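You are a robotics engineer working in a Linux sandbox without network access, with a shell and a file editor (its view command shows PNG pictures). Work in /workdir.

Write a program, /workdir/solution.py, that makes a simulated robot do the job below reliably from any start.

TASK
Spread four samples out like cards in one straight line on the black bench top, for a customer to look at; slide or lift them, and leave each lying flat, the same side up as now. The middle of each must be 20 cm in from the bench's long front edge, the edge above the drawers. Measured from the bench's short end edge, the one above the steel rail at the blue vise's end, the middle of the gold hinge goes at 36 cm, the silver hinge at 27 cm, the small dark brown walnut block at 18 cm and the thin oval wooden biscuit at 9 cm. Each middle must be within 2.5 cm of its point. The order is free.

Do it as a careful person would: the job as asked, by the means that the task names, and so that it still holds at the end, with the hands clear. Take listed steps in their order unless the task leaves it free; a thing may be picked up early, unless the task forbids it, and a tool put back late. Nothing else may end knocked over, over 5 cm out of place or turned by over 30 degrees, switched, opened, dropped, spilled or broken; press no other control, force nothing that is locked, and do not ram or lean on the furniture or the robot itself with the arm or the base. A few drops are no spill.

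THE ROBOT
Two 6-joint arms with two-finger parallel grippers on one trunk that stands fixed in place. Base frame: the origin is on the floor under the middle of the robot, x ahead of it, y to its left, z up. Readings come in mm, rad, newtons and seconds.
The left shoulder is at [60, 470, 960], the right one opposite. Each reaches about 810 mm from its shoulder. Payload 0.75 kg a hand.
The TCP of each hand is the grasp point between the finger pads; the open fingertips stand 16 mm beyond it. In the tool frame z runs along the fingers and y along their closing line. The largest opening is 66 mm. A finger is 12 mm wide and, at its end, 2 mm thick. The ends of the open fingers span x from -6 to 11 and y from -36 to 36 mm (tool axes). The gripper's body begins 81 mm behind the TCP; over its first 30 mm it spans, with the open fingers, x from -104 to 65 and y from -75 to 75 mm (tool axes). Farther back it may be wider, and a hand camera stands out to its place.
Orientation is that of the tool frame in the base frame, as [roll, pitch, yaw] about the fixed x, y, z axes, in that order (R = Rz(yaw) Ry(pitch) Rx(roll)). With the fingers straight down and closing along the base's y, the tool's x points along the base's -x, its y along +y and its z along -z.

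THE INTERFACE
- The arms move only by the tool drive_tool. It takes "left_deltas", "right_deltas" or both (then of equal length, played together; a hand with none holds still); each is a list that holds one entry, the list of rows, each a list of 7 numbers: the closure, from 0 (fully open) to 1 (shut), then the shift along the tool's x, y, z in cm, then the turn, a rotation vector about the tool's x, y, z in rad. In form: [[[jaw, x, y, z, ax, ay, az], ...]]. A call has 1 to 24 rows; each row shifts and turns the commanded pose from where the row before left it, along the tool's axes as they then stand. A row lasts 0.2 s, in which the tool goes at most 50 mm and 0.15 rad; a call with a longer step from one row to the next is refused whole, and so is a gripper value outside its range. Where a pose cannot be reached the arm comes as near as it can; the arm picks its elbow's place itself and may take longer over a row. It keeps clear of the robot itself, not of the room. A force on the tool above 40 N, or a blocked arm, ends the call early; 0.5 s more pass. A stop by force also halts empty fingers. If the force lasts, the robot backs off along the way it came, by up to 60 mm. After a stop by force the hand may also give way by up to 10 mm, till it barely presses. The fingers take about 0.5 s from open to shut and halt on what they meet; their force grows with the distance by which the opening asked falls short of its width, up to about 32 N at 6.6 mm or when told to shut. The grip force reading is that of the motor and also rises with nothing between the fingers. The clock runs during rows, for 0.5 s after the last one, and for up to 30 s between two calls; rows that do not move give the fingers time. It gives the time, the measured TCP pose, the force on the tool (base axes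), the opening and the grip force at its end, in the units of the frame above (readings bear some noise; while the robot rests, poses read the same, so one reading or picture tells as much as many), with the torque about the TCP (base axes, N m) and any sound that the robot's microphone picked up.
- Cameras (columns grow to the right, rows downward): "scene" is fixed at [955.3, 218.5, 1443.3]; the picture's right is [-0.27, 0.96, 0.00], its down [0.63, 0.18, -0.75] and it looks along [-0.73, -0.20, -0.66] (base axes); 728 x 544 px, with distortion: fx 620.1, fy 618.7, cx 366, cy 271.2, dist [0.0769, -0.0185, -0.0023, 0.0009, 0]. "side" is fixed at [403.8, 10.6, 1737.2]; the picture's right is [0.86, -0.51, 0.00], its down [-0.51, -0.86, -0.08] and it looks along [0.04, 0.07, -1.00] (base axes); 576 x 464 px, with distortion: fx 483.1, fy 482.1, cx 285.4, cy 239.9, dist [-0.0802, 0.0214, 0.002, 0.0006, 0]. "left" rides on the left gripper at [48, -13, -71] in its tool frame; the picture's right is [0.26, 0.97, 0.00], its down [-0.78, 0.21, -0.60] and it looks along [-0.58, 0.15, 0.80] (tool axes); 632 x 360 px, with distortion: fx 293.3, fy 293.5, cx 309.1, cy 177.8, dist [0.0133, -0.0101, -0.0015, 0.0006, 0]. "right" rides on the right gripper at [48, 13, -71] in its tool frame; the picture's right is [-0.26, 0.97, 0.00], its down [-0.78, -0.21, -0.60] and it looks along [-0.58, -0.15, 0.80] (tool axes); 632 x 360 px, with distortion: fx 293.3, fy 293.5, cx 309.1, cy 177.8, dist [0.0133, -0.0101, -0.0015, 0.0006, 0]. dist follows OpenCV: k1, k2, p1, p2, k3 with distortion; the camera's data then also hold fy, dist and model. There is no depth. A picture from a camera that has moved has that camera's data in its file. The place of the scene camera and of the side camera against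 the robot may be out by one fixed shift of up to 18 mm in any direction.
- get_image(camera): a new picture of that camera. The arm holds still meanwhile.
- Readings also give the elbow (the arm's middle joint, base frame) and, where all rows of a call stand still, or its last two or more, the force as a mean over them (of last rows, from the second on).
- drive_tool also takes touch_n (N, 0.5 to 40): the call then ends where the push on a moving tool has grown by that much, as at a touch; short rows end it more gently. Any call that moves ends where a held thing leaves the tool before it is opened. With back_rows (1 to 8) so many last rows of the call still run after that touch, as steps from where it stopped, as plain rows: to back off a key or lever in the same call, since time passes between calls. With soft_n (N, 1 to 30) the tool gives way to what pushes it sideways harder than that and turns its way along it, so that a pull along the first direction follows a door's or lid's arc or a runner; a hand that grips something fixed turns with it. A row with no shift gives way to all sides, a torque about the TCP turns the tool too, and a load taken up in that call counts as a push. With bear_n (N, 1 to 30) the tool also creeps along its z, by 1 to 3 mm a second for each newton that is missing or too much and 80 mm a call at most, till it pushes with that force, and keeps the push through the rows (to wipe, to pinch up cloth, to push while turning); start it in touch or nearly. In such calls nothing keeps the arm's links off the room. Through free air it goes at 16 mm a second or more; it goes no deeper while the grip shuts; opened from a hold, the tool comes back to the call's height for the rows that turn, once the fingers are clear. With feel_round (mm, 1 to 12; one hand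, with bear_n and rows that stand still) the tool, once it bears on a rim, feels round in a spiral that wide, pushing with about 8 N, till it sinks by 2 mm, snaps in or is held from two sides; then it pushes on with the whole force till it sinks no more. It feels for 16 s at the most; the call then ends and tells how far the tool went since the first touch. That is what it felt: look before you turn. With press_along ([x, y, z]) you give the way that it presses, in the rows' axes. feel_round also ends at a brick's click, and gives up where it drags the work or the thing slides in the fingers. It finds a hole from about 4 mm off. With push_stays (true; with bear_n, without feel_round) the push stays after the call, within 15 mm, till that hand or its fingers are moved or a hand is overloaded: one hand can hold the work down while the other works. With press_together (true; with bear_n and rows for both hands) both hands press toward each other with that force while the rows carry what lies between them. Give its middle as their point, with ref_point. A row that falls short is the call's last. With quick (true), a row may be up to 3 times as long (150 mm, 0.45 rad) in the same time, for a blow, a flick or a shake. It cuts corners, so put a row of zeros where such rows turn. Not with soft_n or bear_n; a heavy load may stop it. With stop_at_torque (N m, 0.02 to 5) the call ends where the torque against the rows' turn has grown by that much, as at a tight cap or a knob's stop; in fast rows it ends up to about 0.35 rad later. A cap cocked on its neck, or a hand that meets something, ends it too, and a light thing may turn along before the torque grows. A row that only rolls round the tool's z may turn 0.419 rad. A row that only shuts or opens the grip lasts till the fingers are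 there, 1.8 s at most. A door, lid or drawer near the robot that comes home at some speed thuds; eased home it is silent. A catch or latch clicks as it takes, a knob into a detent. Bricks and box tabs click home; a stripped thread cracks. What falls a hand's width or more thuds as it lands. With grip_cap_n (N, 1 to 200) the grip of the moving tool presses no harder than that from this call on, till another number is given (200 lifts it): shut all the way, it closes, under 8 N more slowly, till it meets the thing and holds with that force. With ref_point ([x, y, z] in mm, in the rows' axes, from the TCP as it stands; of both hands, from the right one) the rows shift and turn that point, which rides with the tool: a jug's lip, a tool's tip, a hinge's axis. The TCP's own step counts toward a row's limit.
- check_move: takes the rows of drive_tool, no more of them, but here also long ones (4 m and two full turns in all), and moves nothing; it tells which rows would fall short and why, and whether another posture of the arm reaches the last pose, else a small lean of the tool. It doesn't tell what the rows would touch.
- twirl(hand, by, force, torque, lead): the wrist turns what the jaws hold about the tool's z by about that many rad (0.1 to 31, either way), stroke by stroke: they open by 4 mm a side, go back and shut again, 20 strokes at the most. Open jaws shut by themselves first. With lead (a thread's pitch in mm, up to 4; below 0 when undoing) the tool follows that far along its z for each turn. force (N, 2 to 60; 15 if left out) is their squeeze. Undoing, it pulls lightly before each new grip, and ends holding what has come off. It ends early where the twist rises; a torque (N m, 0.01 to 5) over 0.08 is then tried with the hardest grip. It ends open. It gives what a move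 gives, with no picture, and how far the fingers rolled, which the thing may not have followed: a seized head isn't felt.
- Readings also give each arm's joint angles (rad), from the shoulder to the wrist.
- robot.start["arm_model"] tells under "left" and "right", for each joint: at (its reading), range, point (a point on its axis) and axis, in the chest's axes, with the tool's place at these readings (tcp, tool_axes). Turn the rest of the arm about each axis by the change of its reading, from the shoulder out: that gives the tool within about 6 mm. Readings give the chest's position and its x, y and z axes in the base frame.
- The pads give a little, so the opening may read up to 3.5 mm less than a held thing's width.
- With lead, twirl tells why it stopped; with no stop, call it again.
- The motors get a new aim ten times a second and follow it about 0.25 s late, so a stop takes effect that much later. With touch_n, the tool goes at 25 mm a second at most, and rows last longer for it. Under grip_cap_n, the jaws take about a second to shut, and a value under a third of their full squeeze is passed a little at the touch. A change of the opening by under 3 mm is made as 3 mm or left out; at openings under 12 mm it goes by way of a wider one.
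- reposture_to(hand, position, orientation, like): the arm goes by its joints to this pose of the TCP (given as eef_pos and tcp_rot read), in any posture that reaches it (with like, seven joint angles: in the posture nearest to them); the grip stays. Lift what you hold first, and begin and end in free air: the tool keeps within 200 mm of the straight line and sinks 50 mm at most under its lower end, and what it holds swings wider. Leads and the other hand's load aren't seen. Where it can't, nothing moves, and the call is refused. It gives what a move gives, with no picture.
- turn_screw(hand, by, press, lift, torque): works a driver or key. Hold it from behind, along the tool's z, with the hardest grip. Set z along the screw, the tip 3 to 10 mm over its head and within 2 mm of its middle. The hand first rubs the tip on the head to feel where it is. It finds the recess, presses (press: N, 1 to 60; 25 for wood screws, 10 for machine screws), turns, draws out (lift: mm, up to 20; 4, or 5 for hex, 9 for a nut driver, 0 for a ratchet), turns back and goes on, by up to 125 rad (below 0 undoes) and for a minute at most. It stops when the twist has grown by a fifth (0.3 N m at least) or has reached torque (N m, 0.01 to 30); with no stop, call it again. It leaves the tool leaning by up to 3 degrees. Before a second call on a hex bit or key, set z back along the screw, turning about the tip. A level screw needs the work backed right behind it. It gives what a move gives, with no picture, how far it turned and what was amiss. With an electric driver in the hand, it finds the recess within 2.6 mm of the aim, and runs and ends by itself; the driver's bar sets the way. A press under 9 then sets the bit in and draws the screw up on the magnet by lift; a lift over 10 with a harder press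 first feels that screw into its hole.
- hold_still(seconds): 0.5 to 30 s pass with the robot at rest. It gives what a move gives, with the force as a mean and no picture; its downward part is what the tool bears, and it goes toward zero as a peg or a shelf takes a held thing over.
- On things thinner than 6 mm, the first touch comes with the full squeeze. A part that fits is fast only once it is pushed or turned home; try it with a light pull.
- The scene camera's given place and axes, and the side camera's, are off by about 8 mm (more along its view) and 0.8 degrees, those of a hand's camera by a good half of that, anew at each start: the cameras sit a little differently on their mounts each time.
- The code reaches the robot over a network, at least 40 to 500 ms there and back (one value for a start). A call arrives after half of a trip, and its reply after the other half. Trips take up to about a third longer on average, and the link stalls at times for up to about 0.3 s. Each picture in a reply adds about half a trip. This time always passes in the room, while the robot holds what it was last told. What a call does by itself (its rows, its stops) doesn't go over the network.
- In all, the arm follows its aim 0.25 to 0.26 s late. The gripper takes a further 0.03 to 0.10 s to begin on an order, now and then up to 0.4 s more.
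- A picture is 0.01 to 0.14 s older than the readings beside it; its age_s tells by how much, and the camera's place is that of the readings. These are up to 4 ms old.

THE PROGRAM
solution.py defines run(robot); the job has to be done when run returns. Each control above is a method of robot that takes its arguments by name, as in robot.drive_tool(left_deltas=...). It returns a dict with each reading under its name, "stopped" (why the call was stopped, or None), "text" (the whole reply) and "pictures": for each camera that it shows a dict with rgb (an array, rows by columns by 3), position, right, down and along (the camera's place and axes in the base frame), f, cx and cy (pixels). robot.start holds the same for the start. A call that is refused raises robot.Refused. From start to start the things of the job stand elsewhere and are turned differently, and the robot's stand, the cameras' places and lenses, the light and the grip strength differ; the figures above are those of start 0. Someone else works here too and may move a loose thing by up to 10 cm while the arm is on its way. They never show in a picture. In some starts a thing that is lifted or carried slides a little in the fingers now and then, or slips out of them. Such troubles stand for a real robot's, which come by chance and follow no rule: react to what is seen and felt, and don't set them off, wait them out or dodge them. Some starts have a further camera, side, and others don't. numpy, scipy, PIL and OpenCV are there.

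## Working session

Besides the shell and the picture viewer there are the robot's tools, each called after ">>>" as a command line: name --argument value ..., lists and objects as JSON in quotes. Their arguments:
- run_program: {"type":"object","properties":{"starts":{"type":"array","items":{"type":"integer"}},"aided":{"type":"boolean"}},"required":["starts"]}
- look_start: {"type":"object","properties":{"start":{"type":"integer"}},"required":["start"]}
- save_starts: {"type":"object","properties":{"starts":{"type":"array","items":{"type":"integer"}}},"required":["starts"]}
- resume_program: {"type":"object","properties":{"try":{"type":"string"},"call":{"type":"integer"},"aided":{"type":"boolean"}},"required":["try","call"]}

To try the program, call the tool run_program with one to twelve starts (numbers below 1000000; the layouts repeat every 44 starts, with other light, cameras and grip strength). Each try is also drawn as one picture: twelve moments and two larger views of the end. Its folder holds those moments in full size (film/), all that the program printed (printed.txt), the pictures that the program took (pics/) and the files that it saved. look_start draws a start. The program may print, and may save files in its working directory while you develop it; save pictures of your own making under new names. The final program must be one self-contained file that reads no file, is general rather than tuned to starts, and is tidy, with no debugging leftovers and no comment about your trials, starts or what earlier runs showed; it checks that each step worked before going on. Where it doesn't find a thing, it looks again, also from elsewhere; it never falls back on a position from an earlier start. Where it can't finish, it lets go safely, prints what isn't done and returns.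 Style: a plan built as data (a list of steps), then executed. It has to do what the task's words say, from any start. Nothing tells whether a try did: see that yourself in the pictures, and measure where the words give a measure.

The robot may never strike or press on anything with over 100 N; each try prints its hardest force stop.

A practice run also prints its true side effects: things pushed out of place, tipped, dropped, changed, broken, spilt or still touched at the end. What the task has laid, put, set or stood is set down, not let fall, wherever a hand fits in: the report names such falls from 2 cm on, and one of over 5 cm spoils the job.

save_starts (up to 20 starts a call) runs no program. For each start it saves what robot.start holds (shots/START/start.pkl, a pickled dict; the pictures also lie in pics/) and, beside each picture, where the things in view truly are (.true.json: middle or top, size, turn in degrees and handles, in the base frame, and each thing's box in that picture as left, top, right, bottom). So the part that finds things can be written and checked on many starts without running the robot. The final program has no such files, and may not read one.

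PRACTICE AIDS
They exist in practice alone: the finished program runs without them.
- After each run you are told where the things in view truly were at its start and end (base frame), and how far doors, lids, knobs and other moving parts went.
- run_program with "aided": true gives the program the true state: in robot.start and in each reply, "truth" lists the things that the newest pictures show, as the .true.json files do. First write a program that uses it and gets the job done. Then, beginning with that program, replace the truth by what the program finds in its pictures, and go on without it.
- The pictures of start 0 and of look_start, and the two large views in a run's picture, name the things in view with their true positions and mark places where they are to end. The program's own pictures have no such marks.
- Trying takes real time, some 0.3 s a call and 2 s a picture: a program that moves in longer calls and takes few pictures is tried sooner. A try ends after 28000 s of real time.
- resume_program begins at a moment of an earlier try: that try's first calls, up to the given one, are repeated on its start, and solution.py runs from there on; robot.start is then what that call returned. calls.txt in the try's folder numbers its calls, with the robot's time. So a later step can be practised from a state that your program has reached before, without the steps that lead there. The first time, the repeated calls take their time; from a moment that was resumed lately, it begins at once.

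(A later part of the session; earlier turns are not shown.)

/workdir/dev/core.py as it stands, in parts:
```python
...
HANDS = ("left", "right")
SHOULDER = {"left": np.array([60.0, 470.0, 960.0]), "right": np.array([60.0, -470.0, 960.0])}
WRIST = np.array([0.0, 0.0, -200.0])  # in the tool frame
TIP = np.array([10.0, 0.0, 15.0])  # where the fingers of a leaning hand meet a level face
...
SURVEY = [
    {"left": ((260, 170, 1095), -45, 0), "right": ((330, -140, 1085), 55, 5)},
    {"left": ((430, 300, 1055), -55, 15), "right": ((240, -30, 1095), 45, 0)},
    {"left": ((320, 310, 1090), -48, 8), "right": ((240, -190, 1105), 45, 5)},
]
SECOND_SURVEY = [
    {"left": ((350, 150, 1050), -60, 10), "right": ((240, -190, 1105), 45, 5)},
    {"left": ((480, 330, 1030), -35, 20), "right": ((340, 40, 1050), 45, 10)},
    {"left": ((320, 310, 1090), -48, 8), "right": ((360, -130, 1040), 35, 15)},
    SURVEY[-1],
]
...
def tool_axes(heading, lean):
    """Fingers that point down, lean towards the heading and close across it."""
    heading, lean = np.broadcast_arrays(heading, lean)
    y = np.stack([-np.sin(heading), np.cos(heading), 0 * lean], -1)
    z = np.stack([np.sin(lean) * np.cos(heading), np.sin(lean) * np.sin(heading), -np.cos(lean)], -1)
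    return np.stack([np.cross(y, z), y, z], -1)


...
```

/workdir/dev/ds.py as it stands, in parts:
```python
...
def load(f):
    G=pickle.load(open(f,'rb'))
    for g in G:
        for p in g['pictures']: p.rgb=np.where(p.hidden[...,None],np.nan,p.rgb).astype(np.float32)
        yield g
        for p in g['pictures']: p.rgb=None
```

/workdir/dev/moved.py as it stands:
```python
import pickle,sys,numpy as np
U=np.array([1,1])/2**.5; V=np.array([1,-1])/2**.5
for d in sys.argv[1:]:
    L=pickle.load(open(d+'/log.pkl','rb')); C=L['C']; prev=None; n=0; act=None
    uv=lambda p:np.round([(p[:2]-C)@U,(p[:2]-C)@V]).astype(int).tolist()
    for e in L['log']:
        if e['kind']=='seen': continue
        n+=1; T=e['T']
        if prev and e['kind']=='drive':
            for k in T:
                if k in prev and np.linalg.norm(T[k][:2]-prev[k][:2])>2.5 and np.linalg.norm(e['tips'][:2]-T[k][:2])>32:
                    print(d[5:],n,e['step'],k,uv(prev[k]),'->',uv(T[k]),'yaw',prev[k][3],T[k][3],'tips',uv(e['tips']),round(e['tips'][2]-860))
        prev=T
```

>>> run_program --starts '[14,19,35,9,47,49,51,74]' --aided true

```text
start 14: the program ran to its end; ended at 157 s after 143 calls; force stops 0; side effects: none; picture: runs/011_start14/film.png
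truly, at the start (base frame, mm): hinge middle [565.0, 196.0, 863.0], turned -45.0 degrees; side bench front strip top [831.0, 442.0, 860.0], turned -45.0 degrees; hinge middle [506.0, 160.0, 863.0], turned 45.0 degrees; walnut block middle [461.0, 77.0, 868.0], turned -45.0 degrees; joining biscuit middle [358.0, 93.0, 862.0], turned -45.0 degrees; vise crank middle [579.0, -98.0, 955.0], turned to 3960.0 degrees (shut 0.0, open 6750.0); vise jaw middle [638.0, -157.0, 972.0], slid to 44.0 (shut 0.0, open 75.0); pine block middle [693.0, 43.0, 892.0], turned -42.0 degrees
truly, at the end (base frame, mm): hinge middle [657.0, 141.0, 863.0], turned -46.0 degrees; side bench front strip top [831.0, 442.0, 860.0], turned -45.0 degrees; hinge middle [592.0, 97.0, 863.0], turned 45.0 degrees; walnut block middle [520.0, 21.0, 868.0], turned -61.0 degrees; joining biscuit middle [455.0, -45.0, 862.0], turned -46.0 degrees; vise crank middle [579.0, -98.0, 955.0], turned to 3960.0 degrees (shut 0.0, open 6750.0); vise jaw middle [638.0, -157.0, 972.0], slid to 44.0 (shut 0.0, open 75.0)
truly, parts that move: vise crank turns from 0 (shut) to 6750 (open) degrees: 3960 at the start, 3960 to 3960 on the way, 3960 at the end; vise jaw slides from 0 (shut) to 75 (open) mm: 44 at the start, 44 to 44 on the way, 44 at the end; right top drawer slides from 0 (shut) to 420 (open) mm: 0 at the start, 0 to 0 on the way, 0 at the end
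done: the gold hinge lies 2 mm from its point
done: the silver hinge lies 3 mm from its point
done: the walnut block lies 0 mm from its point
done: the biscuit lies 2 mm from its point

start 19: the program ran to its end; ended at 216 s after 178 calls; force stops 0; side effects: none; picture: runs/011_start19/film.png
truly, at the start (base frame, mm): hinge middle [583.0, 222.0, 863.0], turned -45.0 degrees; side bench front strip top [831.0, 442.0, 860.0], turned -45.0 degrees; hinge middle [476.0, 175.0, 863.0], turned 45.0 degrees; walnut block middle [341.0, 105.0, 868.0], turned -45.0 degrees; joining biscuit middle [291.0, 46.0, 862.0], turned -45.0 degrees; vise crank middle [579.0, -98.0, 955.0], turned to 3960.0 degrees (shut 0.0, open 6750.0); vise jaw middle [638.0, -157.0, 972.0], slid to 44.0 (shut 0.0, open 75.0)
truly, at the end (base frame, mm): hinge middle [658.0, 143.0, 863.0], turned -45.0 degrees; side bench front strip top [831.0, 442.0, 860.0], turned -45.0 degrees; hinge middle [589.0, 93.0, 863.0], turned 45.0 degrees; walnut block middle [517.0, 21.0, 868.0], turned 40.0 degrees; joining biscuit middle [453.0, -47.0, 862.0], turned -43.0 degrees; vise crank middle [579.0, -98.0, 955.0], turned to 3960.0 degrees (shut 0.0, open 6750.0); vise jaw middle [638.0, -157.0, 972.0], slid to 44.0 (shut 0.0, open 75.0)
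truly, parts that move: vise crank turns from 0 (shut) to 6750 (open) degrees: 3960 at the start, 3960 to 3960 on the way, 3960 at the end; vise jaw slides from 0 (shut) to 75 (open) mm: 44 at the start, 44 to 44 on the way, 44 at the end; right top drawer slides from 0 (shut) to 420 (open) mm: 0 at the start, 0 to 0 on the way, 0 at the end; right middle drawer slides from 0 (shut) to 420 (open) mm: 0 at the start, 0 to 0 on the way, 0 at the end
the walnut block does not lie as expected (10 mm off); planning anew
done: the gold hinge lies 6 mm from its point
done: the silver hinge lies 3 mm from its point
done: the walnut block lies 0 mm from its point
done: the biscuit lies 4 mm from its point

start 35: the program ran to its end; ended at 204 s after 176 calls; force stops 0; side effects: none; picture: runs/011_start35/film.png
truly, at the start (base frame, mm): hinge middle [567.0, 122.0, 863.0], turned -45.0 degrees; side bench front strip top [831.0, 371.0, 860.0], turned -45.0 degrees; hinge middle [467.0, 79.0, 863.0], turned 45.0 degrees; walnut block middle [458.0, -88.0, 868.0], turned -45.0 degrees; joining biscuit middle [329.0, -50.0, 862.0], turned -45.0 degrees; vise crank middle [579.0, -169.0, 955.0], turned to 3960.0 degrees (shut 0.0, open 6750.0); vise jaw middle [638.0, -228.0, 972.0], slid to 44.0 (shut 0.0, open 75.0)
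truly, at the end (base frame, mm): hinge middle [657.0, 71.0, 863.0], turned -43.0 degrees; side bench front strip top [831.0, 371.0, 860.0], turned -45.0 degrees; hinge middle [589.0, 22.0, 863.0], turned 47.0 degrees; walnut block middle [518.0, -50.0, 868.0], turned -67.0 degrees; joining biscuit middle [452.0, -115.0, 862.0], turned -153.0 degrees; vise crank middle [579.0, -169.0, 955.0], turned to 3960.0 degrees (shut 0.0, open 6750.0); vise jaw middle [638.0, -228.0, 972.0], slid to 44.0 (shut 0.0, open 75.0)
truly, parts that move: vise crank turns from 0 (shut) to 6750 (open) degrees: 3960 at the start, 3960 to 3960 on the way, 3960 at the end; vise jaw slides from 0 (shut) to 75 (open) mm: 44 at the start, 44 to 44 on the way, 44 at the end; right top drawer slides from 0 (shut) to 420 (open) mm: 0 at the start, 0 to 0 on the way, 0 at the end; right middle drawer slides from 0 (shut) to 420 (open) mm: 0 at the start, 0 to 0 on the way, 0 at the end
the biscuit does not lie as expected (9 mm off); planning anew
done: the gold hinge lies 4 mm from its point
done: the silver hinge lies 2 mm from its point
done: the walnut block lies 2 mm from its point
done: the biscuit lies 3 mm from its point

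start 9: the program ran to its end; ended at 221 s after 196 calls; force stops 0; side effects: none; picture: runs/011_start9/film.png
truly, at the start (base frame, mm): hinge middle [606.0, 220.0, 863.0], turned -45.0 degrees; side bench front strip top [866.0, 478.0, 860.0], turned -45.0 degrees; hinge middle [517.0, 206.0, 863.0], turned 45.0 degrees; walnut block middle [438.0, 112.0, 868.0], turned -45.0 degrees; joining biscuit middle [375.0, 42.0, 862.0], turned -45.0 degrees; vise crank middle [614.0, -63.0, 955.0], turned to 3960.0 degrees (shut 0.0, open 6750.0); vise jaw middle [674.0, -122.0, 972.0], slid to 44.0 (shut 0.0, open 75.0)
truly, at the end (base frame, mm): hinge middle [693.0, 176.0, 863.0], turned -46.0 degrees; side bench front strip top [866.0, 478.0, 860.0], turned -45.0 degrees; hinge middle [627.0, 131.0, 863.0], turned 45.0 degrees; walnut block middle [554.0, 55.0, 868.0], turned 45.0 degrees; joining biscuit middle [488.0, -8.0, 862.0], turned -46.0 degrees; vise crank middle [614.0, -63.0, 955.0], turned to 3960.0 degrees (shut 0.0, open 6750.0)
truly, parts that move: vise crank turns from 0 (shut) to 6750 (open) degrees: 3960 at the start, 3960 to 3960 on the way, 3960 at the end; vise jaw slides from 0 (shut) to 75 (open) mm: 44 at the start, 44 to 44 on the way, 44 at the end; right top drawer slides from 0 (shut) to 420 (open) mm: 0 at the start, 0 to 0 on the way, 0 at the end
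the walnut block does not lie as expected (50 mm off); planning anew
done: the gold hinge lies 4 mm from its point
done: the silver hinge lies 3 mm from its point
done: the walnut block lies 4 mm from its point
done: the biscuit lies 2 mm from its point

start 47: the program ran to its end; ended at 254 s after 199 calls; force stops 0; side effects: none; picture: runs/011_start47/film.png
truly, at the start (base frame, mm): hinge middle [553.0, 81.0, 863.0], turned -45.0 degrees; side bench front strip top [795.0, 407.0, 860.0], turned -45.0 degrees; hinge middle [469.0, 131.0, 863.0], turned 45.0 degrees; walnut block middle [392.0, 151.0, 868.0], turned -45.0 degrees; joining biscuit middle [373.0, 72.0, 862.0], turned -45.0 degrees; vise crank middle [544.0, -134.0, 955.0], turned to 3960.0 degrees (shut 0.0, open 6750.0); vise jaw middle [603.0, -193.0, 972.0], slid to 44.0 (shut 0.0, open 75.0); pine block middle [658.0, 7.0, 892.0], turned -42.0 degrees; shop rag middle [447.0, -334.0, 685.0], its own corners [[343.0, -242.0, 616.0], [528.0, -436.0, 616.0], [546.0, -414.0, 618.0], [360.0, -238.0, 619.0]], 13% lying open; glue tray middle [742.0, -78.0, 866.0], turned -45.0 degrees
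truly, at the end (base frame, mm): hinge middle [617.0, 98.0, 863.0], turned -46.0 degrees; side bench front strip top [795.0, 407.0, 860.0], turned -45.0 degrees; hinge middle [556.0, 59.0, 863.0], turned 46.0 degrees; walnut block middle [487.0, -16.0, 868.0], turned -136.0 degrees; joining biscuit middle [420.0, -82.0, 862.0], turned -44.0 degrees; vise crank middle [544.0, -134.0, 955.0], turned to 3960.0 degrees (shut 0.0, open 6750.0); vise jaw middle [603.0, -193.0, 972.0], slid to 44.0 (shut 0.0, open 75.0)
truly, parts that move: vise crank turns from 0 (shut) to 6750 (open) degrees: 3960 at the start, 3960 to 3960 on the way, 3960 at the end; vise jaw slides from 0 (shut) to 75 (open) mm: 44 at the start, 44 to 44 on the way, 44 at the end; right top drawer slides from 0 (shut) to 420 (open) mm: 0 at the start, 0 to 0 on the way, 0 at the end
the walnut block does not lie as expected (31 mm off); planning anew
the walnut block does not lie as expected (8 mm off); planning anew
done: the gold hinge lies 6 mm from its point
done: the silver hinge lies 0 mm from its point
done: the walnut block lies 4 mm from its point
done: the biscuit lies 3 mm from its point

start 49: the program ran to its end; ended at 213 s after 185 calls; force stops 0; side effects: none; picture: runs/011_start49/film.png
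truly, at the start (base frame, mm): hinge middle [594.0, 174.0, 863.0], turned -45.0 degrees; side bench front strip top [831.0, 442.0, 860.0], turned -45.0 degrees; hinge middle [491.0, 142.0, 863.0], turned 45.0 degrees; walnut block middle [398.0, 57.0, 868.0], turned -45.0 degrees; joining biscuit middle [300.0, 38.0, 862.0], turned -45.0 degrees; vise crank middle [579.0, -98.0, 955.0], turned to 3960.0 degrees (shut 0.0, open 6750.0); vise jaw middle [638.0, -157.0, 972.0], slid to 44.0 (shut 0.0, open 75.0); pine block middle [693.0, 43.0, 892.0], turned -42.0 degrees; shop rag middle [483.0, -299.0, 685.0], its own corners [[379.0, -207.0, 616.0], [564.0, -400.0, 616.0], [581.0, -378.0, 618.0], [396.0, -202.0, 619.0]], 13% lying open
truly, at the end (base frame, mm): hinge middle [649.0, 133.0, 863.0], turned -69.0 degrees; side bench front strip top [831.0, 442.0, 860.0], turned -45.0 degrees; hinge middle [590.0, 90.0, 863.0], turned 44.0 degrees; walnut block middle [520.0, 26.0, 868.0], turned 40.0 degrees; joining biscuit middle [450.0, -46.0, 862.0], turned -45.0 degrees; vise crank middle [579.0, -98.0, 955.0], turned to 3960.0 degrees (shut 0.0, open 6750.0); vise jaw middle [638.0, -157.0, 972.0], slid to 44.0 (shut 0.0, open 75.0)
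truly, parts that move: vise crank turns from 0 (shut) to 6750 (open) degrees: 3960 at the start, 3960 to 3960 on the way, 3960 at the end; vise jaw slides from 0 (shut) to 75 (open) mm: 44 at the start, 44 to 44 on the way, 44 at the end; right top drawer slides from 0 (shut) to 420 (open) mm: 0 at the start, 0 to 0 on the way, 0 at the end; right middle drawer slides from 0 (shut) to 420 (open) mm: 0 at the start, 0 to 0 on the way, 0 at the end
the gold hinge does not lie as expected (64 mm off); planning anew
the gold hinge does not lie as expected (8 mm off); planning anew
done: the gold hinge lies 4 mm from its point
done: the silver hinge lies 4 mm from its point
done: the walnut block lies 4 mm from its point
done: the biscuit lies 6 mm from its point

start 51: the program ran to its end; ended at 168 s after 148 calls; force stops 0; side effects: none; picture: runs/011_start51/film.png
truly, at the start (base frame, mm): hinge middle [581.0, 133.0, 863.0], turned -45.0 degrees; side bench front strip top [831.0, 371.0, 860.0], turned -45.0 degrees; hinge middle [479.0, 74.0, 863.0], turned 45.0 degrees; walnut block middle [372.0, 11.0, 868.0], turned -45.0 degrees; joining biscuit middle [399.0, -62.0, 862.0], turned -45.0 degrees; vise crank middle [579.0, -169.0, 955.0], turned to 3960.0 degrees (shut 0.0, open 6750.0); vise jaw middle [638.0, -228.0, 972.0], slid to 44.0 (shut 0.0, open 75.0)
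truly, at the end (base frame, mm): hinge middle [656.0, 72.0, 863.0], turned -44.0 degrees; side bench front strip top [831.0, 371.0, 860.0], turned -45.0 degrees; hinge middle [588.0, 23.0, 863.0], turned 46.0 degrees; walnut block middle [522.0, -44.0, 868.0], turned -68.0 degrees; joining biscuit middle [453.0, -113.0, 862.0], turned -30.0 degrees; vise crank middle [579.0, -169.0, 955.0], turned to 3960.0 degrees (shut 0.0, open 6750.0); vise jaw middle [638.0, -228.0, 972.0], slid to 44.0 (shut 0.0, open 75.0)
truly, parts that move: vise crank turns from 0 (shut) to 6750 (open) degrees: 3960 at the start, 3960 to 3960 on the way, 3960 at the end; vise jaw slides from 0 (shut) to 75 (open) mm: 44 at the start, 44 to 44 on the way, 44 at the end; right top drawer slides from 0 (shut) to 420 (open) mm: 0 at the start, 0 to 0 on the way, 0 at the end; right middle drawer slides from 0 (shut) to 420 (open) mm: 0 at the start, 0 to 0 on the way, 0 at the end
done: the gold hinge lies 4 mm from its point
done: the silver hinge lies 0 mm from its point
done: the walnut block lies 6 mm from its point
done: the biscuit lies 0 mm from its point

start 74: the program ran to its end; ended at 205 s after 144 calls; force stops 0; side effects: none; picture: runs/011_start74/film.png
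truly, at the start (base frame, mm): hinge middle [557.0, 218.0, 863.0], turned -45.0 degrees; side bench front strip top [795.0, 478.0, 860.0], turned -45.0 degrees; hinge middle [456.0, 125.0, 863.0], turned 45.0 degrees; walnut block middle [431.0, 15.0, 868.0], turned -45.0 degrees; joining biscuit middle [257.0, 44.0, 862.0], turned -45.0 degrees; vise crank middle [544.0, -63.0, 955.0], turned to 3960.0 degrees (shut 0.0, open 6750.0); vise jaw middle [603.0, -122.0, 972.0], slid to 44.0 (shut 0.0, open 75.0); pine block middle [658.0, 78.0, 892.0], turned -42.0 degrees
truly, at the end (base frame, mm): hinge middle [619.0, 175.0, 863.0], turned -46.0 degrees; side bench front strip top [795.0, 478.0, 860.0], turned -45.0 degrees; hinge middle [554.0, 124.0, 863.0], turned 45.0 degrees; walnut block middle [484.0, 58.0, 868.0], turned -61.0 degrees; joining biscuit middle [426.0, -11.0, 862.0], turned -43.0 degrees; vise crank middle [544.0, -63.0, 955.0], turned to 3960.0 degrees (shut 0.0, open 6750.0); vise jaw middle [603.0, -122.0, 972.0], slid to 44.0 (shut 0.0, open 75.0); pine block middle [658.0, 78.0, 892.0], turned -42.0 degrees
truly, parts that move: vise crank turns from 0 (shut) to 6750 (open) degrees: 3960 at the start, 3960 to 3960 on the way, 3960 at the end; vise jaw slides from 0 (shut) to 75 (open) mm: 44 at the start, 44 to 44 on the way, 44 at the end; right top drawer slides from 0 (shut) to 420 (open) mm: 0 at the start, 0 to 0 on the way, 0 at the end
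done: the gold hinge lies 2 mm from its point
done: the silver hinge lies 6 mm from its point
done: the walnut block lies 2 mm from its point
done: the biscuit lies 6 mm from its point
```

```bash
cd /workdir && grep FINAL runs/011_*/trace.txt | cut -c6- | sed 's/trace.txt:FINAL//; s/calls.*//'; python dev/moved.py runs/011_*; grep SETBACK runs/011_*/trace.txt | cut -c6-; grep -A1 '^reconfirm' runs/011_start{49,9}/trace.txt | cut -c15-130 | grep -v '^$' | head -24; cat > dev/stats.py <<'E'
import sys,re,numpy as np,collections
H=[];F=collections.defaultdict(list)
for d in sys.argv[1:]:
    step=''; mx=0
    for l in open(d+'/trace.txt'):
        if l[0]!=' ':
            if step=='carry': H.append(mx)
            step=l.split()[0]; mx=0; name=l.split()[1] if len(l.split())>1 else ''
        elif l.startswith('  #'):
            F[step].append(int(re.search(r' F (\d+)',l)[1])); t=re.search(r'T\(([^)]*)\)',l)
            if t and step=='carry': mx=max(mx,float(t[1].split(',')[2])-(8 if name=='walnut' else 2))
print('carry heights',sorted(H)); print({k:max(v) for k,v in F.items()})
E
python dev/stats.py runs/011_*
```

```text
011_start14/ g(4.5,1.4) yaw -46 s(3.7,0.0) yaw 45 w(2.5,2.8) yaw -61 b(-0.1,3.6) yaw -46 [1, 1, 1, 1] 
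011_start19/ g(6.4,0.7) yaw -45 s(-1.3,0.7) yaw 45 w(0.4,0.7) yaw 40 b(-2.9,3.6) yaw -43 [1, 2, 1, 1] 
011_start35/ g(4.3,0.9) yaw -43 s(-1.4,1.4) yaw 47 w(0.9,1.6) yaw -67 b(-1.7,0.9) yaw -153 [1, 1, 1, 2] 
011_start47/ g(-4.2,3.5) yaw -46 s(1.4,1.7) yaw 46 w(3.0,5.7) yaw -136 b(-1.0,5.0) yaw -44 [1, 1, 1, 2] 
011_start49/ g(-1.5,2.5) yaw -69 s(-2.7,3.3) yaw 44 w(6.1,-0.7) yaw 40 b(-4.3,0.7) yaw -45 [2, 1, 1, 1] 
011_start51/ g(4.5,-0.5) yaw -44 s(-1.5,-0.2) yaw 46 w(8.0,0.2) yaw -68 b(0.4,0.2) yaw -30 [1, 1, 1, 1] 
011_start74/ g(1.7,0.5) yaw -46 s(-4.1,4.1) yaw 45 w(3.3,1.2) yaw -61 b(3.5,9.0) yaw -43 [1, 1, 1, 1] 
011_start9/ g(4.7,2.1) yaw -46 s(2.5,0.7) yaw 45 w(0.6,2.8) yaw 45 b(-0.6,0.7) yaw -46 [1, 1, 1, 2] 
011_start47 20 hover walnut block [234, 20] -> [264, 27] yaw -45.0 -45.0 tips [166, 29] 38
011_start49 20 hover gold hinge [343, 133] -> [315, 184] yaw -45.0 -69.0 tips [326, 89] 34
011_start49 21 hover gold hinge [315, 184] -> [312, 190] yaw -69.0 -70.0 tips [339, 120] 21
011_start9 55 hover walnut block [139, 81] -> [113, 124] yaw -45.0 -40.0 tips [102, 74] 36
011_start19/trace.txt:SETBACK check the walnut block does not lie as expected (10 mm off)
011_start35/trace.txt:SETBACK check the biscuit does not lie as expected (9 mm off)
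011_start47/trace.txt:SETBACK reconfirm the walnut block does not lie as expected (31 mm off)
011_start47/trace.txt:SETBACK check the walnut block does not lie as expected (8 mm off)
011_start49/trace.txt:SETBACK reconfirm the gold hinge does not lie as expected (64 mm off)
011_start49/trace.txt:SETBACK check the gold hinge does not lie as expected (8 mm off)
011_start9/trace.txt:SETBACK reconfirm the walnut block does not lie as expected (50 mm off)
49/trace.txt:reconfirm gold hinge
49/trace.txt- SEEN[riscsi] b(38,32,-45)e(-1,-3) w(122,88,45)e(0,-3) g(310,188,20)e(-2,-2) s(232,94,-45)e(-2,-3)
49/trace.txt:reconfirm gold hinge
49/trace.txt- SEEN[leriscsi] b(38,32,-45)e(-1,-3) w(120,88,45)e(-2,-3) s(232,94,-45)e(-2,-3) g(310,188,20)e(-2,-2)
49/trace.txt:reconfirm gold hinge
49/trace.txt- SEEN[leriscsi] b(38,32,-45)e(-1,-3) w(120,88,45)e(-2,-3) s(232,94,-45)e(-2,-3) g(352,200,20)e(-2,-3)
49/trace.txt:reconfirm silver hinge
49/trace.txt- SEEN[riscsi] b(36,32,-45)e(-3,-3) g(356,200,20)e(-2,-3) w(122,88,45)e(0,-3) s(232,94,-45)e(-2,-3)
49/trace.txt:reconfirm walnut block
49/trace.txt- SEEN[leriscsi] s(266,202,-45)e(-1,-1) g(356,200,20)e(-2,-3) w(122,90,45)e(0,-1) b(38,32,-45)e(-1,-3)
49/trace.txt:reconfirm biscuit
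49/trace.txt- SEEN[leriscsi] s(266,202,-45)e(-1,-1) g(356,200,20)e(-2,-3) b(38,36,-50)e(-1,1) w(186,198,-50)e(-0,-1)
9/trace.txt:reconfirm biscuit
9/trace.txt- SEEN[leriscsi] s(246,70,-45)e(-2,0) g(332,110,45)e(-2,1) w(138,80,45)e(-1,-1) b(46,88,-45)e(1,3)
9/trace.txt:reconfirm walnut block
9/trace.txt- SEEN[leriscsi] b(90,200,-45)e(1,-1) s(246,70,-45)e(-2,0) g(334,110,45)e(-0,1) w(114,124,-130)e(1,-0)
9/trace.txt:reconfirm gold hinge
9/trace.txt- SEEN[riscsi] b(90,200,-45)e(1,-1) w(114,124,-130)e(1,-0) s(246,70,-45)e(-2,0) g(334,112,45)e(-0,3)
9/trace.txt:reconfirm silver hinge
9/trace.txt- SEEN[riscsi] b(90,200,-45)e(1,-1) g(362,202,45)e(-3,-0) w(112,124,-130)e(-1,-0) s(246,70,-45)e(-2,0)
9/trace.txt:reconfirm walnut block
9/trace.txt- SEEN[leriscsi] b(90,200,-45)e(1,-1) s(270,200,-45)e(-2,-1) g(362,202,45)e(-3,-0) w(114,124,-130)e(1,-0)
9/trace.txt:reconfirm walnut block
9/trace.txt- SEEN[leriscsi] s(272,202,-45)e(-0,1) g(364,202,45)e(-1,-0) b(90,200,-45)e(1,-1)
carry heights [6.0, 10.0, 11.0, 11.0, 11.0, 12.0, 12.0, 13.0, 14.0, 14.0, 15.0, 15.0, 16.0, 16.0, 17.0, 19.0, 21.0, 21.0, 22.0, 24.0]
{'survey': 33, 'view': 28, 'hover': 26, 'touch_down': 21, 'drag': 24, 'withdraw': 27, 'grip': 19, 'carry': 27, 'set_down': 35, 'SETBACK': 15}
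```

```bash
cd /workdir && python - <<'E'
import sys,pickle,glob,numpy as np; sys.path.insert(0,'dev')
from core import *
np.set_printoptions(precision=1,suppress=True,linewidth=150)
S={int(f.split('/')[1]):pickle.load(open(f,'rb')) for f in glob.glob('shots/*/start.pkl')}
print(len(S),'without side',[k for k in sorted(S) if 'side' not in S[k]['pictures']])
print('chest',np.ptp([s['chest position'] for s in S.values()],axis=0))
m=S[0]['arm_model']['left']; print(m.keys() if isinstance(m,dict) else type(m))
J=m['joints'] if 'joints' in m else m
for j in J: print(j)
print(m.get('tcp'))
for nm,SS in (('S',SURVEY),('S2',SECOND_SURVEY)):
  for st in SS:
    print(nm,[round(np.linalg.norm(np.array(st[h][0])+tool_axes(*np.radians(st[h][1:]))@(WRIST-TIP)-SHOULDER[h])) for h in HANDS])
E
awk '/^view biscuit/{p=1} p' runs/011_start35/trace.txt | grep -E '^view|T\(' | grep -oE '^view.*|T\([^)]*\)' | uniq | tr '\n' ' '; grep -h ' F 3[0-9]' runs/011*/trace.txt | cut -c1-150
```

```text
40 without side []
chest [0.6 0.3 0.2]
dict_keys(['at', 'range', 'point', 'axis', 'slides', 'tcp', 'tool_axes'])
at
range
point
axis
slides
tcp
tool_axes
[371.1, 193.0, 66.7]
S [510, 539]
S [478, 598]
S [448, 485]
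S2 [506, 485]
S2 [471, 633]
S2 [448, 501]
S2 [448, 485]
view biscuit right hd 127 ln 35 turn -105 path [[90.0, 200.0]] T(47.3,68.0,2,-45) T(49.4,65.9,2,-56) T(48.7,65.2,2,-56) T(49.4,64.5,8,-56) T(53.6,78.6,2,-67) T(62.1,95.6,10,-79) T(66.4,112.5,10,-91) T(70.6,130.9,8,-103) T(73.4,146.5,6,-115) T(77.0,162.7,5,-126) T(77.7,179.0,5,-138) T(84.8,194.6,16,-149) T(87.6,210.1,3,-161) T(89.0,210.1,2,-161) T(90.4,210.1,2,-161) T(92.5,209.4,2,-161) view biscuit right hd 12 ln 35 turn 7 path [[90.0, 200.0]] T(92.5,209.4,2,-161) T(93.2,208.7,2,-161) T(94.0,208.0,7,-161) T(92.5,203.8,5,-158) T(88.3,200.9,12,-153) T(86.2,200.2,11,-153) T(85.5,200.9,7,-153) T(88.3,200.9,2,-153)   #6 t10 r d(30,-136,19) tip(241.1,-32.1,250.1) hd 45.3 ln 2.1 lvl -0.3 F 33 gap 65.9 gf 0.1
  #168 t199 r d(35,-137,-7) tip(-2.1,-2.8,234.4) hd 45.5 ln 0.3 lvl -0.1 F 32 gap 65.9 gf 0.1
  #6 t9 r d(29,-137,20) tip(239.7,-32.0,251.2) hd 45.2 ln 2.3 lvl -0.1 F 31 gap 66.0 gf 0.1
  #140 t182 l d(0,-2,-12) tip(180.5,208.1,13.9) hd -45.1 ln 35.8 lvl 0.2 F 35 gap 29.2 gf 16.3 | T(172.4,205.0,8,-136)
  #6 t10 r d(32,-138,11) tip(243.0,-29.3,240.5) hd 45.2 ln 0.8 lvl -0.2 F 32 gap 66.0 gf 0.1
  #6 t10 r d(28,-137,16) tip(238.6,-33.1,247.9) hd 45.4 ln 1.2 lvl -0.3 F 32 gap 66.0 gf 0.1
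  #136 t198 r d(32,-137,2) tip(-54.8,91.2,236.7) hd 45.3 ln 0.4 lvl -0.3 F 31 gap 66.0 gf 0.0
  #6 t9 r d(30,-136,15) tip(241.0,-33.8,246.6) hd 44.9 ln 1.6 lvl -0.2 F 30 gap 65.9 gf 0.0
```

```bash
cd /workdir && wc -l dev/core.py && sed -n 1,330p dev/core.py
```

```text
953 dev/core.py
"""Lays four samples out in one straight line on the black bench top.

Arms and cameras are a few degrees off their readings, so every picture is first fitted to a
map of the pale specks on the bench top. That gives one frame for the bench's edges, the samples
and the hands. The hinges are slid under a fingertip; the wooden samples are pinched and carried
just clear of the top.

Lengths are in mm and angles in rad. A pose is (x, y, heading of the sample's long side).
"""
import itertools
from collections import Counter, namedtuple
from functools import lru_cache

import cv2
import numpy as np
from scipy.optimize import least_squares
from scipy.spatial import cKDTree
from scipy.spatial.transform import Rotation

# ---------------------------------------------------------------------------------- the job

# goal: from the end edge and from the front edge. contrast: how much lighter and how much warmer than
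# the black top it stands out. warmth: the tint at which it is ruled out, and that at which it fits.
Sample = namedtuple("Sample", "goal size oval contrast warmth means")
SAMPLES = {
    "gold hinge": Sample((360, 200), (76, 61, 2), False, (1, 1), (0.08, 0.2), "slide"),
    "silver hinge": Sample((270, 200), (76, 61, 2), False, (1, 0), (0.2, 0.09), "slide"),
    "walnut block": Sample((180, 200), (75, 30, 16), False, (0.3, 1), (0.03, 0.14), "pinch"),
    "biscuit": Sample((90, 200), (60, 22, 4), True, (1, 1), (0, 0.08), "pinch"),
}
STEPS = {
    "slide": ["view", "confirm", "hover", "reconfirm", "touch_down", "drag", "withdraw", "check"],
    "pinch": ["view", "confirm", "hover", "reconfirm", "touch_down", "grip", "carry", "set_down",
              "withdraw", "check"],
}
GOOD_WITHIN = (7, 7, 10, 14)  # miss that is let stand after 0, 1, 2 and more moves of a sample
ALLOWED_MISS = 25
MOST_MOVES = 7
MOST_PLANS = 30

BENCH_Z = 860.0
WORK_AREA = (540, 290)  # of the top, from its corner; vise and stock stand farther back
KEEP_IN_FRONT_OF = 255  # the gripper's body stays this near to the front edge

# -------------------------------------------------------------------------------- the robot

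HANDS = ("left", "right")
SHOULDER = {"left": np.array([60.0, 470.0, 960.0]), "right": np.array([60.0, -470.0, 960.0])}
WRIST = np.array([0.0, 0.0, -200.0])  # in the tool frame
TIP = np.array([10.0, 0.0, 15.0])  # where the fingers of a leaning hand meet a level face
FULL_OPENING = 66.0
EASY_REACH, FULL_REACH = 520.0, 585.0  # from shoulder to wrist
UP = np.array([0.0, 0.0, 1.0])

# Where the hands look from: fingertips, heading and lean (degrees). They rest at the last pair.
SURVEY = [
    {"left": ((260, 170, 1095), -45, 0), "right": ((330, -140, 1085), 55, 5)},
    {"left": ((430, 300, 1055), -55, 15), "right": ((240, -30, 1095), 45, 0)},
    {"left": ((320, 310, 1090), -48, 8), "right": ((240, -190, 1105), 45, 5)},
]
SECOND_SURVEY = [
    {"left": ((350, 150, 1050), -60, 10), "right": ((240, -190, 1105), 45, 5)},
    {"left": ((480, 330, 1030), -35, 20), "right": ((340, 40, 1050), 45, 10)},
    {"left": ((320, 310, 1090), -48, 8), "right": ((360, -130, 1040), 35, 15)},
    SURVEY[-1],
]


class Setback(Exception):
    """A step did not turn out as planned."""


# --------------------------------------------------------------------------------- geometry

def way(heading):
    return np.stack([np.cos(heading), np.sin(heading)], -1)


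def spin(angle):
    return np.array([[np.cos(angle), -np.sin(angle)], [np.sin(angle), np.cos(angle)]])


def wrapped(angle, period=2 * np.pi):
    return (angle + period / 2) % period - period / 2


def raised(xy, height=0.0):
    """The points at that height above the bench top."""
    xy = np.asarray(xy, float)
    return np.concatenate([xy, np.full(xy.shape[:-1] + (1,), BENCH_Z + height)], -1)


def tool_axes(heading, lean):
    """Fingers that point down, lean towards the heading and close across it."""
    heading, lean = np.broadcast_arrays(heading, lean)
    y = np.stack([-np.sin(heading), np.cos(heading), 0 * lean], -1)
    z = np.stack([np.sin(lean) * np.cos(heading), np.sin(lean) * np.sin(heading), -np.cos(lean)], -1)
    return np.stack([np.cross(y, z), y, z], -1)


def box(xs, ys, zs):
    return np.array(list(itertools.product(xs, ys, zs)), float)


def slopes(image, step, knee):
    """The image's gradient as x + iy, levelled off at 1 above the knee."""
    dy, dx = np.gradient(image, step)
    return (dx + 1j * dy) * (dx * dx + dy * dy + knee ** 2) ** -0.5


def depth_inside(sample, xy, heading):
    """How far points, given from the sample's middle, lie inside its outline."""
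    local, half = np.abs(xy @ spin(heading)) + 1e-6, np.array(sample.size[:2]) / 2
    if not sample.oval:
        return (half - local).min(-1)
    radius = np.linalg.norm(local / half, axis=-1)
    return (1 - radius) * radius / np.linalg.norm(local / half ** 2, axis=-1)


def clearance(poses, size, others):
    """The room between a rectangle, at each of the poses, and the nearest of the other samples."""
    room = np.full(poses.shape[:-1], 1000.0)
    for name, other in others.items():
        dx, dy, heading = poses[..., :1] - other[0], poses[..., 1:2] - other[1], poses[..., 2:]
        sides = np.array([0, np.pi / 2])
        across = np.concatenate([heading + sides, 0 * heading + other[2] + sides, np.arctan2(dy, dx)], -1)
        apart = np.abs(dx * np.cos(across) + dy * np.sin(across))
        for angle, (length, width, *_) in ((heading, size), (other[2], SAMPLES[name].size)):
            apart -= (length * np.abs(np.cos(across - angle)) + width * np.abs(np.sin(across - angle))) / 2
        room = np.minimum(room, apart.max(-1))
    return room


# --------------------------------------------------------------------------------- pictures

FINE = np.dstack(np.meshgrid(np.arange(150.0, 870), np.arange(-300.0, 480)))
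FINGERTIP = np.array([[-4, 33, -3], [-2, 33, 15], [10, 32.3, 15], [13.6, 39.5, -3]])  # outline, when open
FINGER = np.vstack([box((-4, 12), (31, 37), (17,)), box((-20, 24), (31, 66), (-48,))])
FINGERS = [FINGER, FINGER * [1, -1, 1]]
GRIPPER = [box((-104, 65), (-35, 35), (-65, -125)), box((-40, 30), (-80, 80), (-45, -125)),
           box((-45, 45), (-45, 45), (-100, -240))]


def read_pose(readings, hand):
    return (np.array(readings[hand + "_eef_pos"], float),
            Rotation.from_euler("xyz", readings[hand + "_tcp_rot"]).as_matrix())


def robot_parts(readings, camera):
    """Convex hulls round the parts of the robot that may stand in that camera's way."""
    for hand in HANDS:
        tcp, axes = read_pose(readings, hand)
        for part in FINGERS if hand == camera else FINGERS + GRIPPER:
            yield part @ axes.T + tcp
        if hand != camera:
            joints = [tcp + axes @ WRIST, np.array(readings[hand + "_elbow"]), SHOULDER[hand]]
            cube = box(*[(-35, 35)] * 3)
            for a, b in zip(joints, joints[1:]):
                yield np.vstack([a + cube, b + cube])


class Camera:
    """A camera at one moment. Its fix is the turn and shift from its given pose to its true one."""

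    def __init__(self, shot, offset=(0, 0, 0)):
        self.focal = np.array([shot["f"], shot.get("fy", shot["f"])])
        self.centre = np.array([shot["cx"], shot["cy"]])
        self.dist = shot.get("dist", np.zeros(5))
        self.given_place = np.add(shot["position"], offset)
        self.given_axes = Rotation.from_matrix(np.c_[shot["right"], shot["down"], shot["along"]]).as_matrix()
        self.fix = np.zeros(6)

    def pose(self, fix=None):
        fix = self.fix if fix is None else fix
        return self.given_place + fix[3:], cv2.Rodrigues(fix[:3])[0] @ self.given_axes

    def rays(self, points):
        place, axes = self.pose()
        seen = (points - place) @ axes
        return seen / np.maximum(seen[..., 2:], 1e-3)

    def pixels(self, points):
        x, y, _ = np.moveaxis(np.clip(self.rays(points), -1.5, 1.5), -1, 0)
        k1, k2, p1, p2, k3 = self.dist
        r2 = x * x + y * y
        radial = 1 + r2 * (k1 + r2 * (k2 + r2 * k3))
        bent = [x * radial + 2 * p1 * x * y + p2 * (r2 + 2 * x * x),
                y * radial + 2 * p2 * x * y + p1 * (r2 + 2 * y * y)]
        return (np.stack(bent, -1) * self.focal + self.centre).astype(np.float32)


def mount_error(exposures):
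    """How far a hand's camera sits off its given place (tool axes), from the dark fingertips it sees."""
    hand, shot, readings = exposures[0]
    camera, (tcp, axes) = Camera(shot), read_pose(readings, hand)
    brightest = np.max([shot["rgb"].mean(2) for _, shot, _ in exposures], 0)
    field = slopes(np.log(cv2.GaussianBlur(brightest, (0, 0), 1.5) + 10), 1, 0.05)
    field = np.dstack([field.real, field.imag])
    outline = np.vstack([np.linspace(a, b, 10, endpoint=False) for a, b in zip(FINGERTIP, FINGERTIP[1:])])
    error = np.zeros(3)
    for span in (np.arange(-18, 19, 1.5), np.arange(-1.5, 1.6, 0.5)):
        trials = error + box(span, span, span)
        scores = -(trials ** 2).sum(1) / 2000
        for side in (1, -1):
            at = camera.pixels((outline * [1, side, 1] - trials[:, None]) @ axes.T + tcp)
            along = np.gradient(at @ [1, 1j], axis=1)
            across = (cv2.remap(field, at, None, cv2.INTER_LINEAR) @ [1, 1j]) * np.abs(along) / along
            scores -= side * across.imag.mean(1)
        error = trials[scores.argmax()]
    return error if scores.max() > 0.8 else np.zeros(3)


class Picture(Camera):
    """A picture with the robot blanked out, and the specks that it shows."""

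    def __init__(self, exposure, mount, fix):
        self.camera, shot, readings = exposure
        on_hand = self.camera in HANDS
        super().__init__(shot, read_pose(readings, self.camera)[1] @ mount if on_hand else mount)
        self.doubt = np.repeat([0.05, 5.0] if on_hand else [0.01, 9.0], 3)
        hidden = np.zeros(shot["rgb"].shape[:2], np.uint8)
        for part in robot_parts(readings, self.camera):
            if ((part - self.given_place) @ self.given_axes[:, 2]).min() > 5:
                cv2.fillConvexPoly(hidden, cv2.convexHull(self.pixels(part).astype(np.int32)), 1)
        self.rgb = np.where(hidden[..., None], np.nan, shot["rgb"]).astype(np.float32)
        self.fix = fix
        self.speck_rays = self.rays(raised(self.find_specks()))

    def colours(self, points):
        """The colours at a grid of points; nan where the picture shows none."""
        return cv2.remap(self.rgb, self.pixels(points), None, cv2.INTER_LINEAR, borderValue=(np.nan,) * 3)

    def tones(self, points):
        """Log brightness, warmth (log of red over blue) and overexposure at a grid of points."""
        rgb = cv2.GaussianBlur(self.colours(points), (5, 5), 1.0)
        log = np.log(rgb + 20)
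        return np.array([log.mean(2), log[..., 0] - log[..., 2], np.clip((rgb[..., 0] - 225) / 20, 0, 1)])

    def grain(self, xy):
        """The length of bench top that one pixel covers there."""
        place, axes = self.pose()
        return ((raised(xy) - place) @ axes[:, 2]) ** 2 / self.focal[0] / (place[2] - BENCH_Z)

    def weight(self, xy):
        return 1 / (1 + (self.grain(xy) / 2.5) ** 2)

    def find_specks(self):
        """Points of the top that are brighter than a whole ring round them."""
        grey = cv2.GaussianBlur(np.nan_to_num(self.colours(raised(FINE)).mean(2), nan=255), (0, 0), 0.9)
        ring = cv2.circle(np.zeros((13, 13), np.uint8), (6, 6), 5, 1)
        lead = grey - cv2.dilate(grey, ring)
        peaks = (grey == cv2.dilate(grey, np.ones((5, 5)))) & (lead > 3) & (self.grain(FINE) < 4.5)
        y, x = np.argwhere(peaks[3:-3, 3:-3]).T + 3
        best = np.argsort(-lead[y, x])[:350]
        y, x = y[best, None], x[best, None]
        dy, dx = np.mgrid[-3:4, -3:4].reshape(2, -1)
        mass = np.maximum(0, grey[y + dy, x + dx] - grey[y, x] + 0.7 * lead[y, x])
        return (mass[..., None] * FINE[y + dy, x + dx]).sum(1) / mass.sum(1, keepdims=True)

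    def specks(self, fix=None):
        """Where the specks lie on the bench top."""
        place, axes = self.pose(fix)
        rays = self.speck_rays @ axes.T
        return (place + rays * (BENCH_Z - place[2]) / np.minimum(rays[:, 2:], -1e-3))[:, :2]


# ------------------------------------------------------------------- fitting pictures together

AROUND = np.array([p for p in itertools.product(range(-36, 37, 3), repeat=2) if 6 < np.hypot(*p) < 37])


def constellations(specks):
    """For each speck, the pattern of its neighbours as a unit vector."""
    at = specks - FINE[0, 0]
    x, y = np.clip(np.round(at), 0, np.array(FINE.shape[1::-1]) - 1).astype(int).T
    sky = np.zeros(FINE.shape[:2], np.float32)
    sky[y, x] = 1
    sky = cv2.GaussianBlur(sky, (0, 0), 1.8)
    patterns = cv2.remap(sky, (at[:, None] + AROUND).astype(np.float32), None, cv2.INTER_LINEAR)
    patterns -= patterns.mean(1, keepdims=True)
    return patterns / (np.linalg.norm(patterns, axis=1, keepdims=True) + 1e-6)


def pair_up(a, b, within):
    distance, nearest = cKDTree(b).query(a)
    close = np.flatnonzero(distance < within)
    return close, nearest[close]


def fit_specks(picture, marks, fix):
    """A better fix than that one, from the specks whose constellations are found among the marks."""
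    specks = picture.specks(fix)
    likeness = constellations(specks) @ constellations(marks).T
    likeness[np.linalg.norm(specks[:, None] - marks, axis=2) > 90] = -1
    i = np.argsort(-likeness.max(1))[:120]
    j = likeness[i].argmax(1)
    warp, agree = cv2.estimateAffine2D(specks[i].astype(np.float32), marks[j].astype(np.float32),
                                       ransacReprojThreshold=3, maxIters=5000, confidence=0.999)
    if warp is None:
        return fix
    i, j = i[agree[:, 0] > 0], j[agree[:, 0] > 0]

    def misses(trial):
        return np.r_[(picture.specks(trial)[i] - marks[j]).ravel() / 0.8, trial / picture.doubt]

    for within in (4, 3, 2, 2, 1.5):
        fix = least_squares(misses, fix, loss="soft_l1", x_scale=picture.doubt, max_nfev=15).x
        i, j = pair_up(picture.specks(fix), marks, within)
    return fix


def locate(picture, marks, share):
    """Rights the picture's camera so that this share of its specks falls on marks; tells whether it did."""
    if min(len(picture.speck_rays), len(marks)) < 20:
        return False
    for tilt in (0, 0.04, -0.04):
        fix = fit_specks(picture, marks, picture.fix + np.r_[tilt * picture.given_axes[:, 0], 0, 0, 0])
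        if len(pair_up(picture.specks(fix), marks, 1.5)[0]) >= max(18, share * len(picture.speck_rays)):
            picture.fix = fix
            return True
    return False


def adjust(pictures):
    """Rights all cameras at once: they must agree on the specks and stray little from their readings."""
    doubts = np.array([p.doubt for p in pictures])
    heights = np.array([p.given_place[2] - BENCH_Z for p in pictures])
    for within in (3, 2):
        links = []
        for (a, p), (b, q) in itertools.combinations(enumerate(pictures), 2):
```

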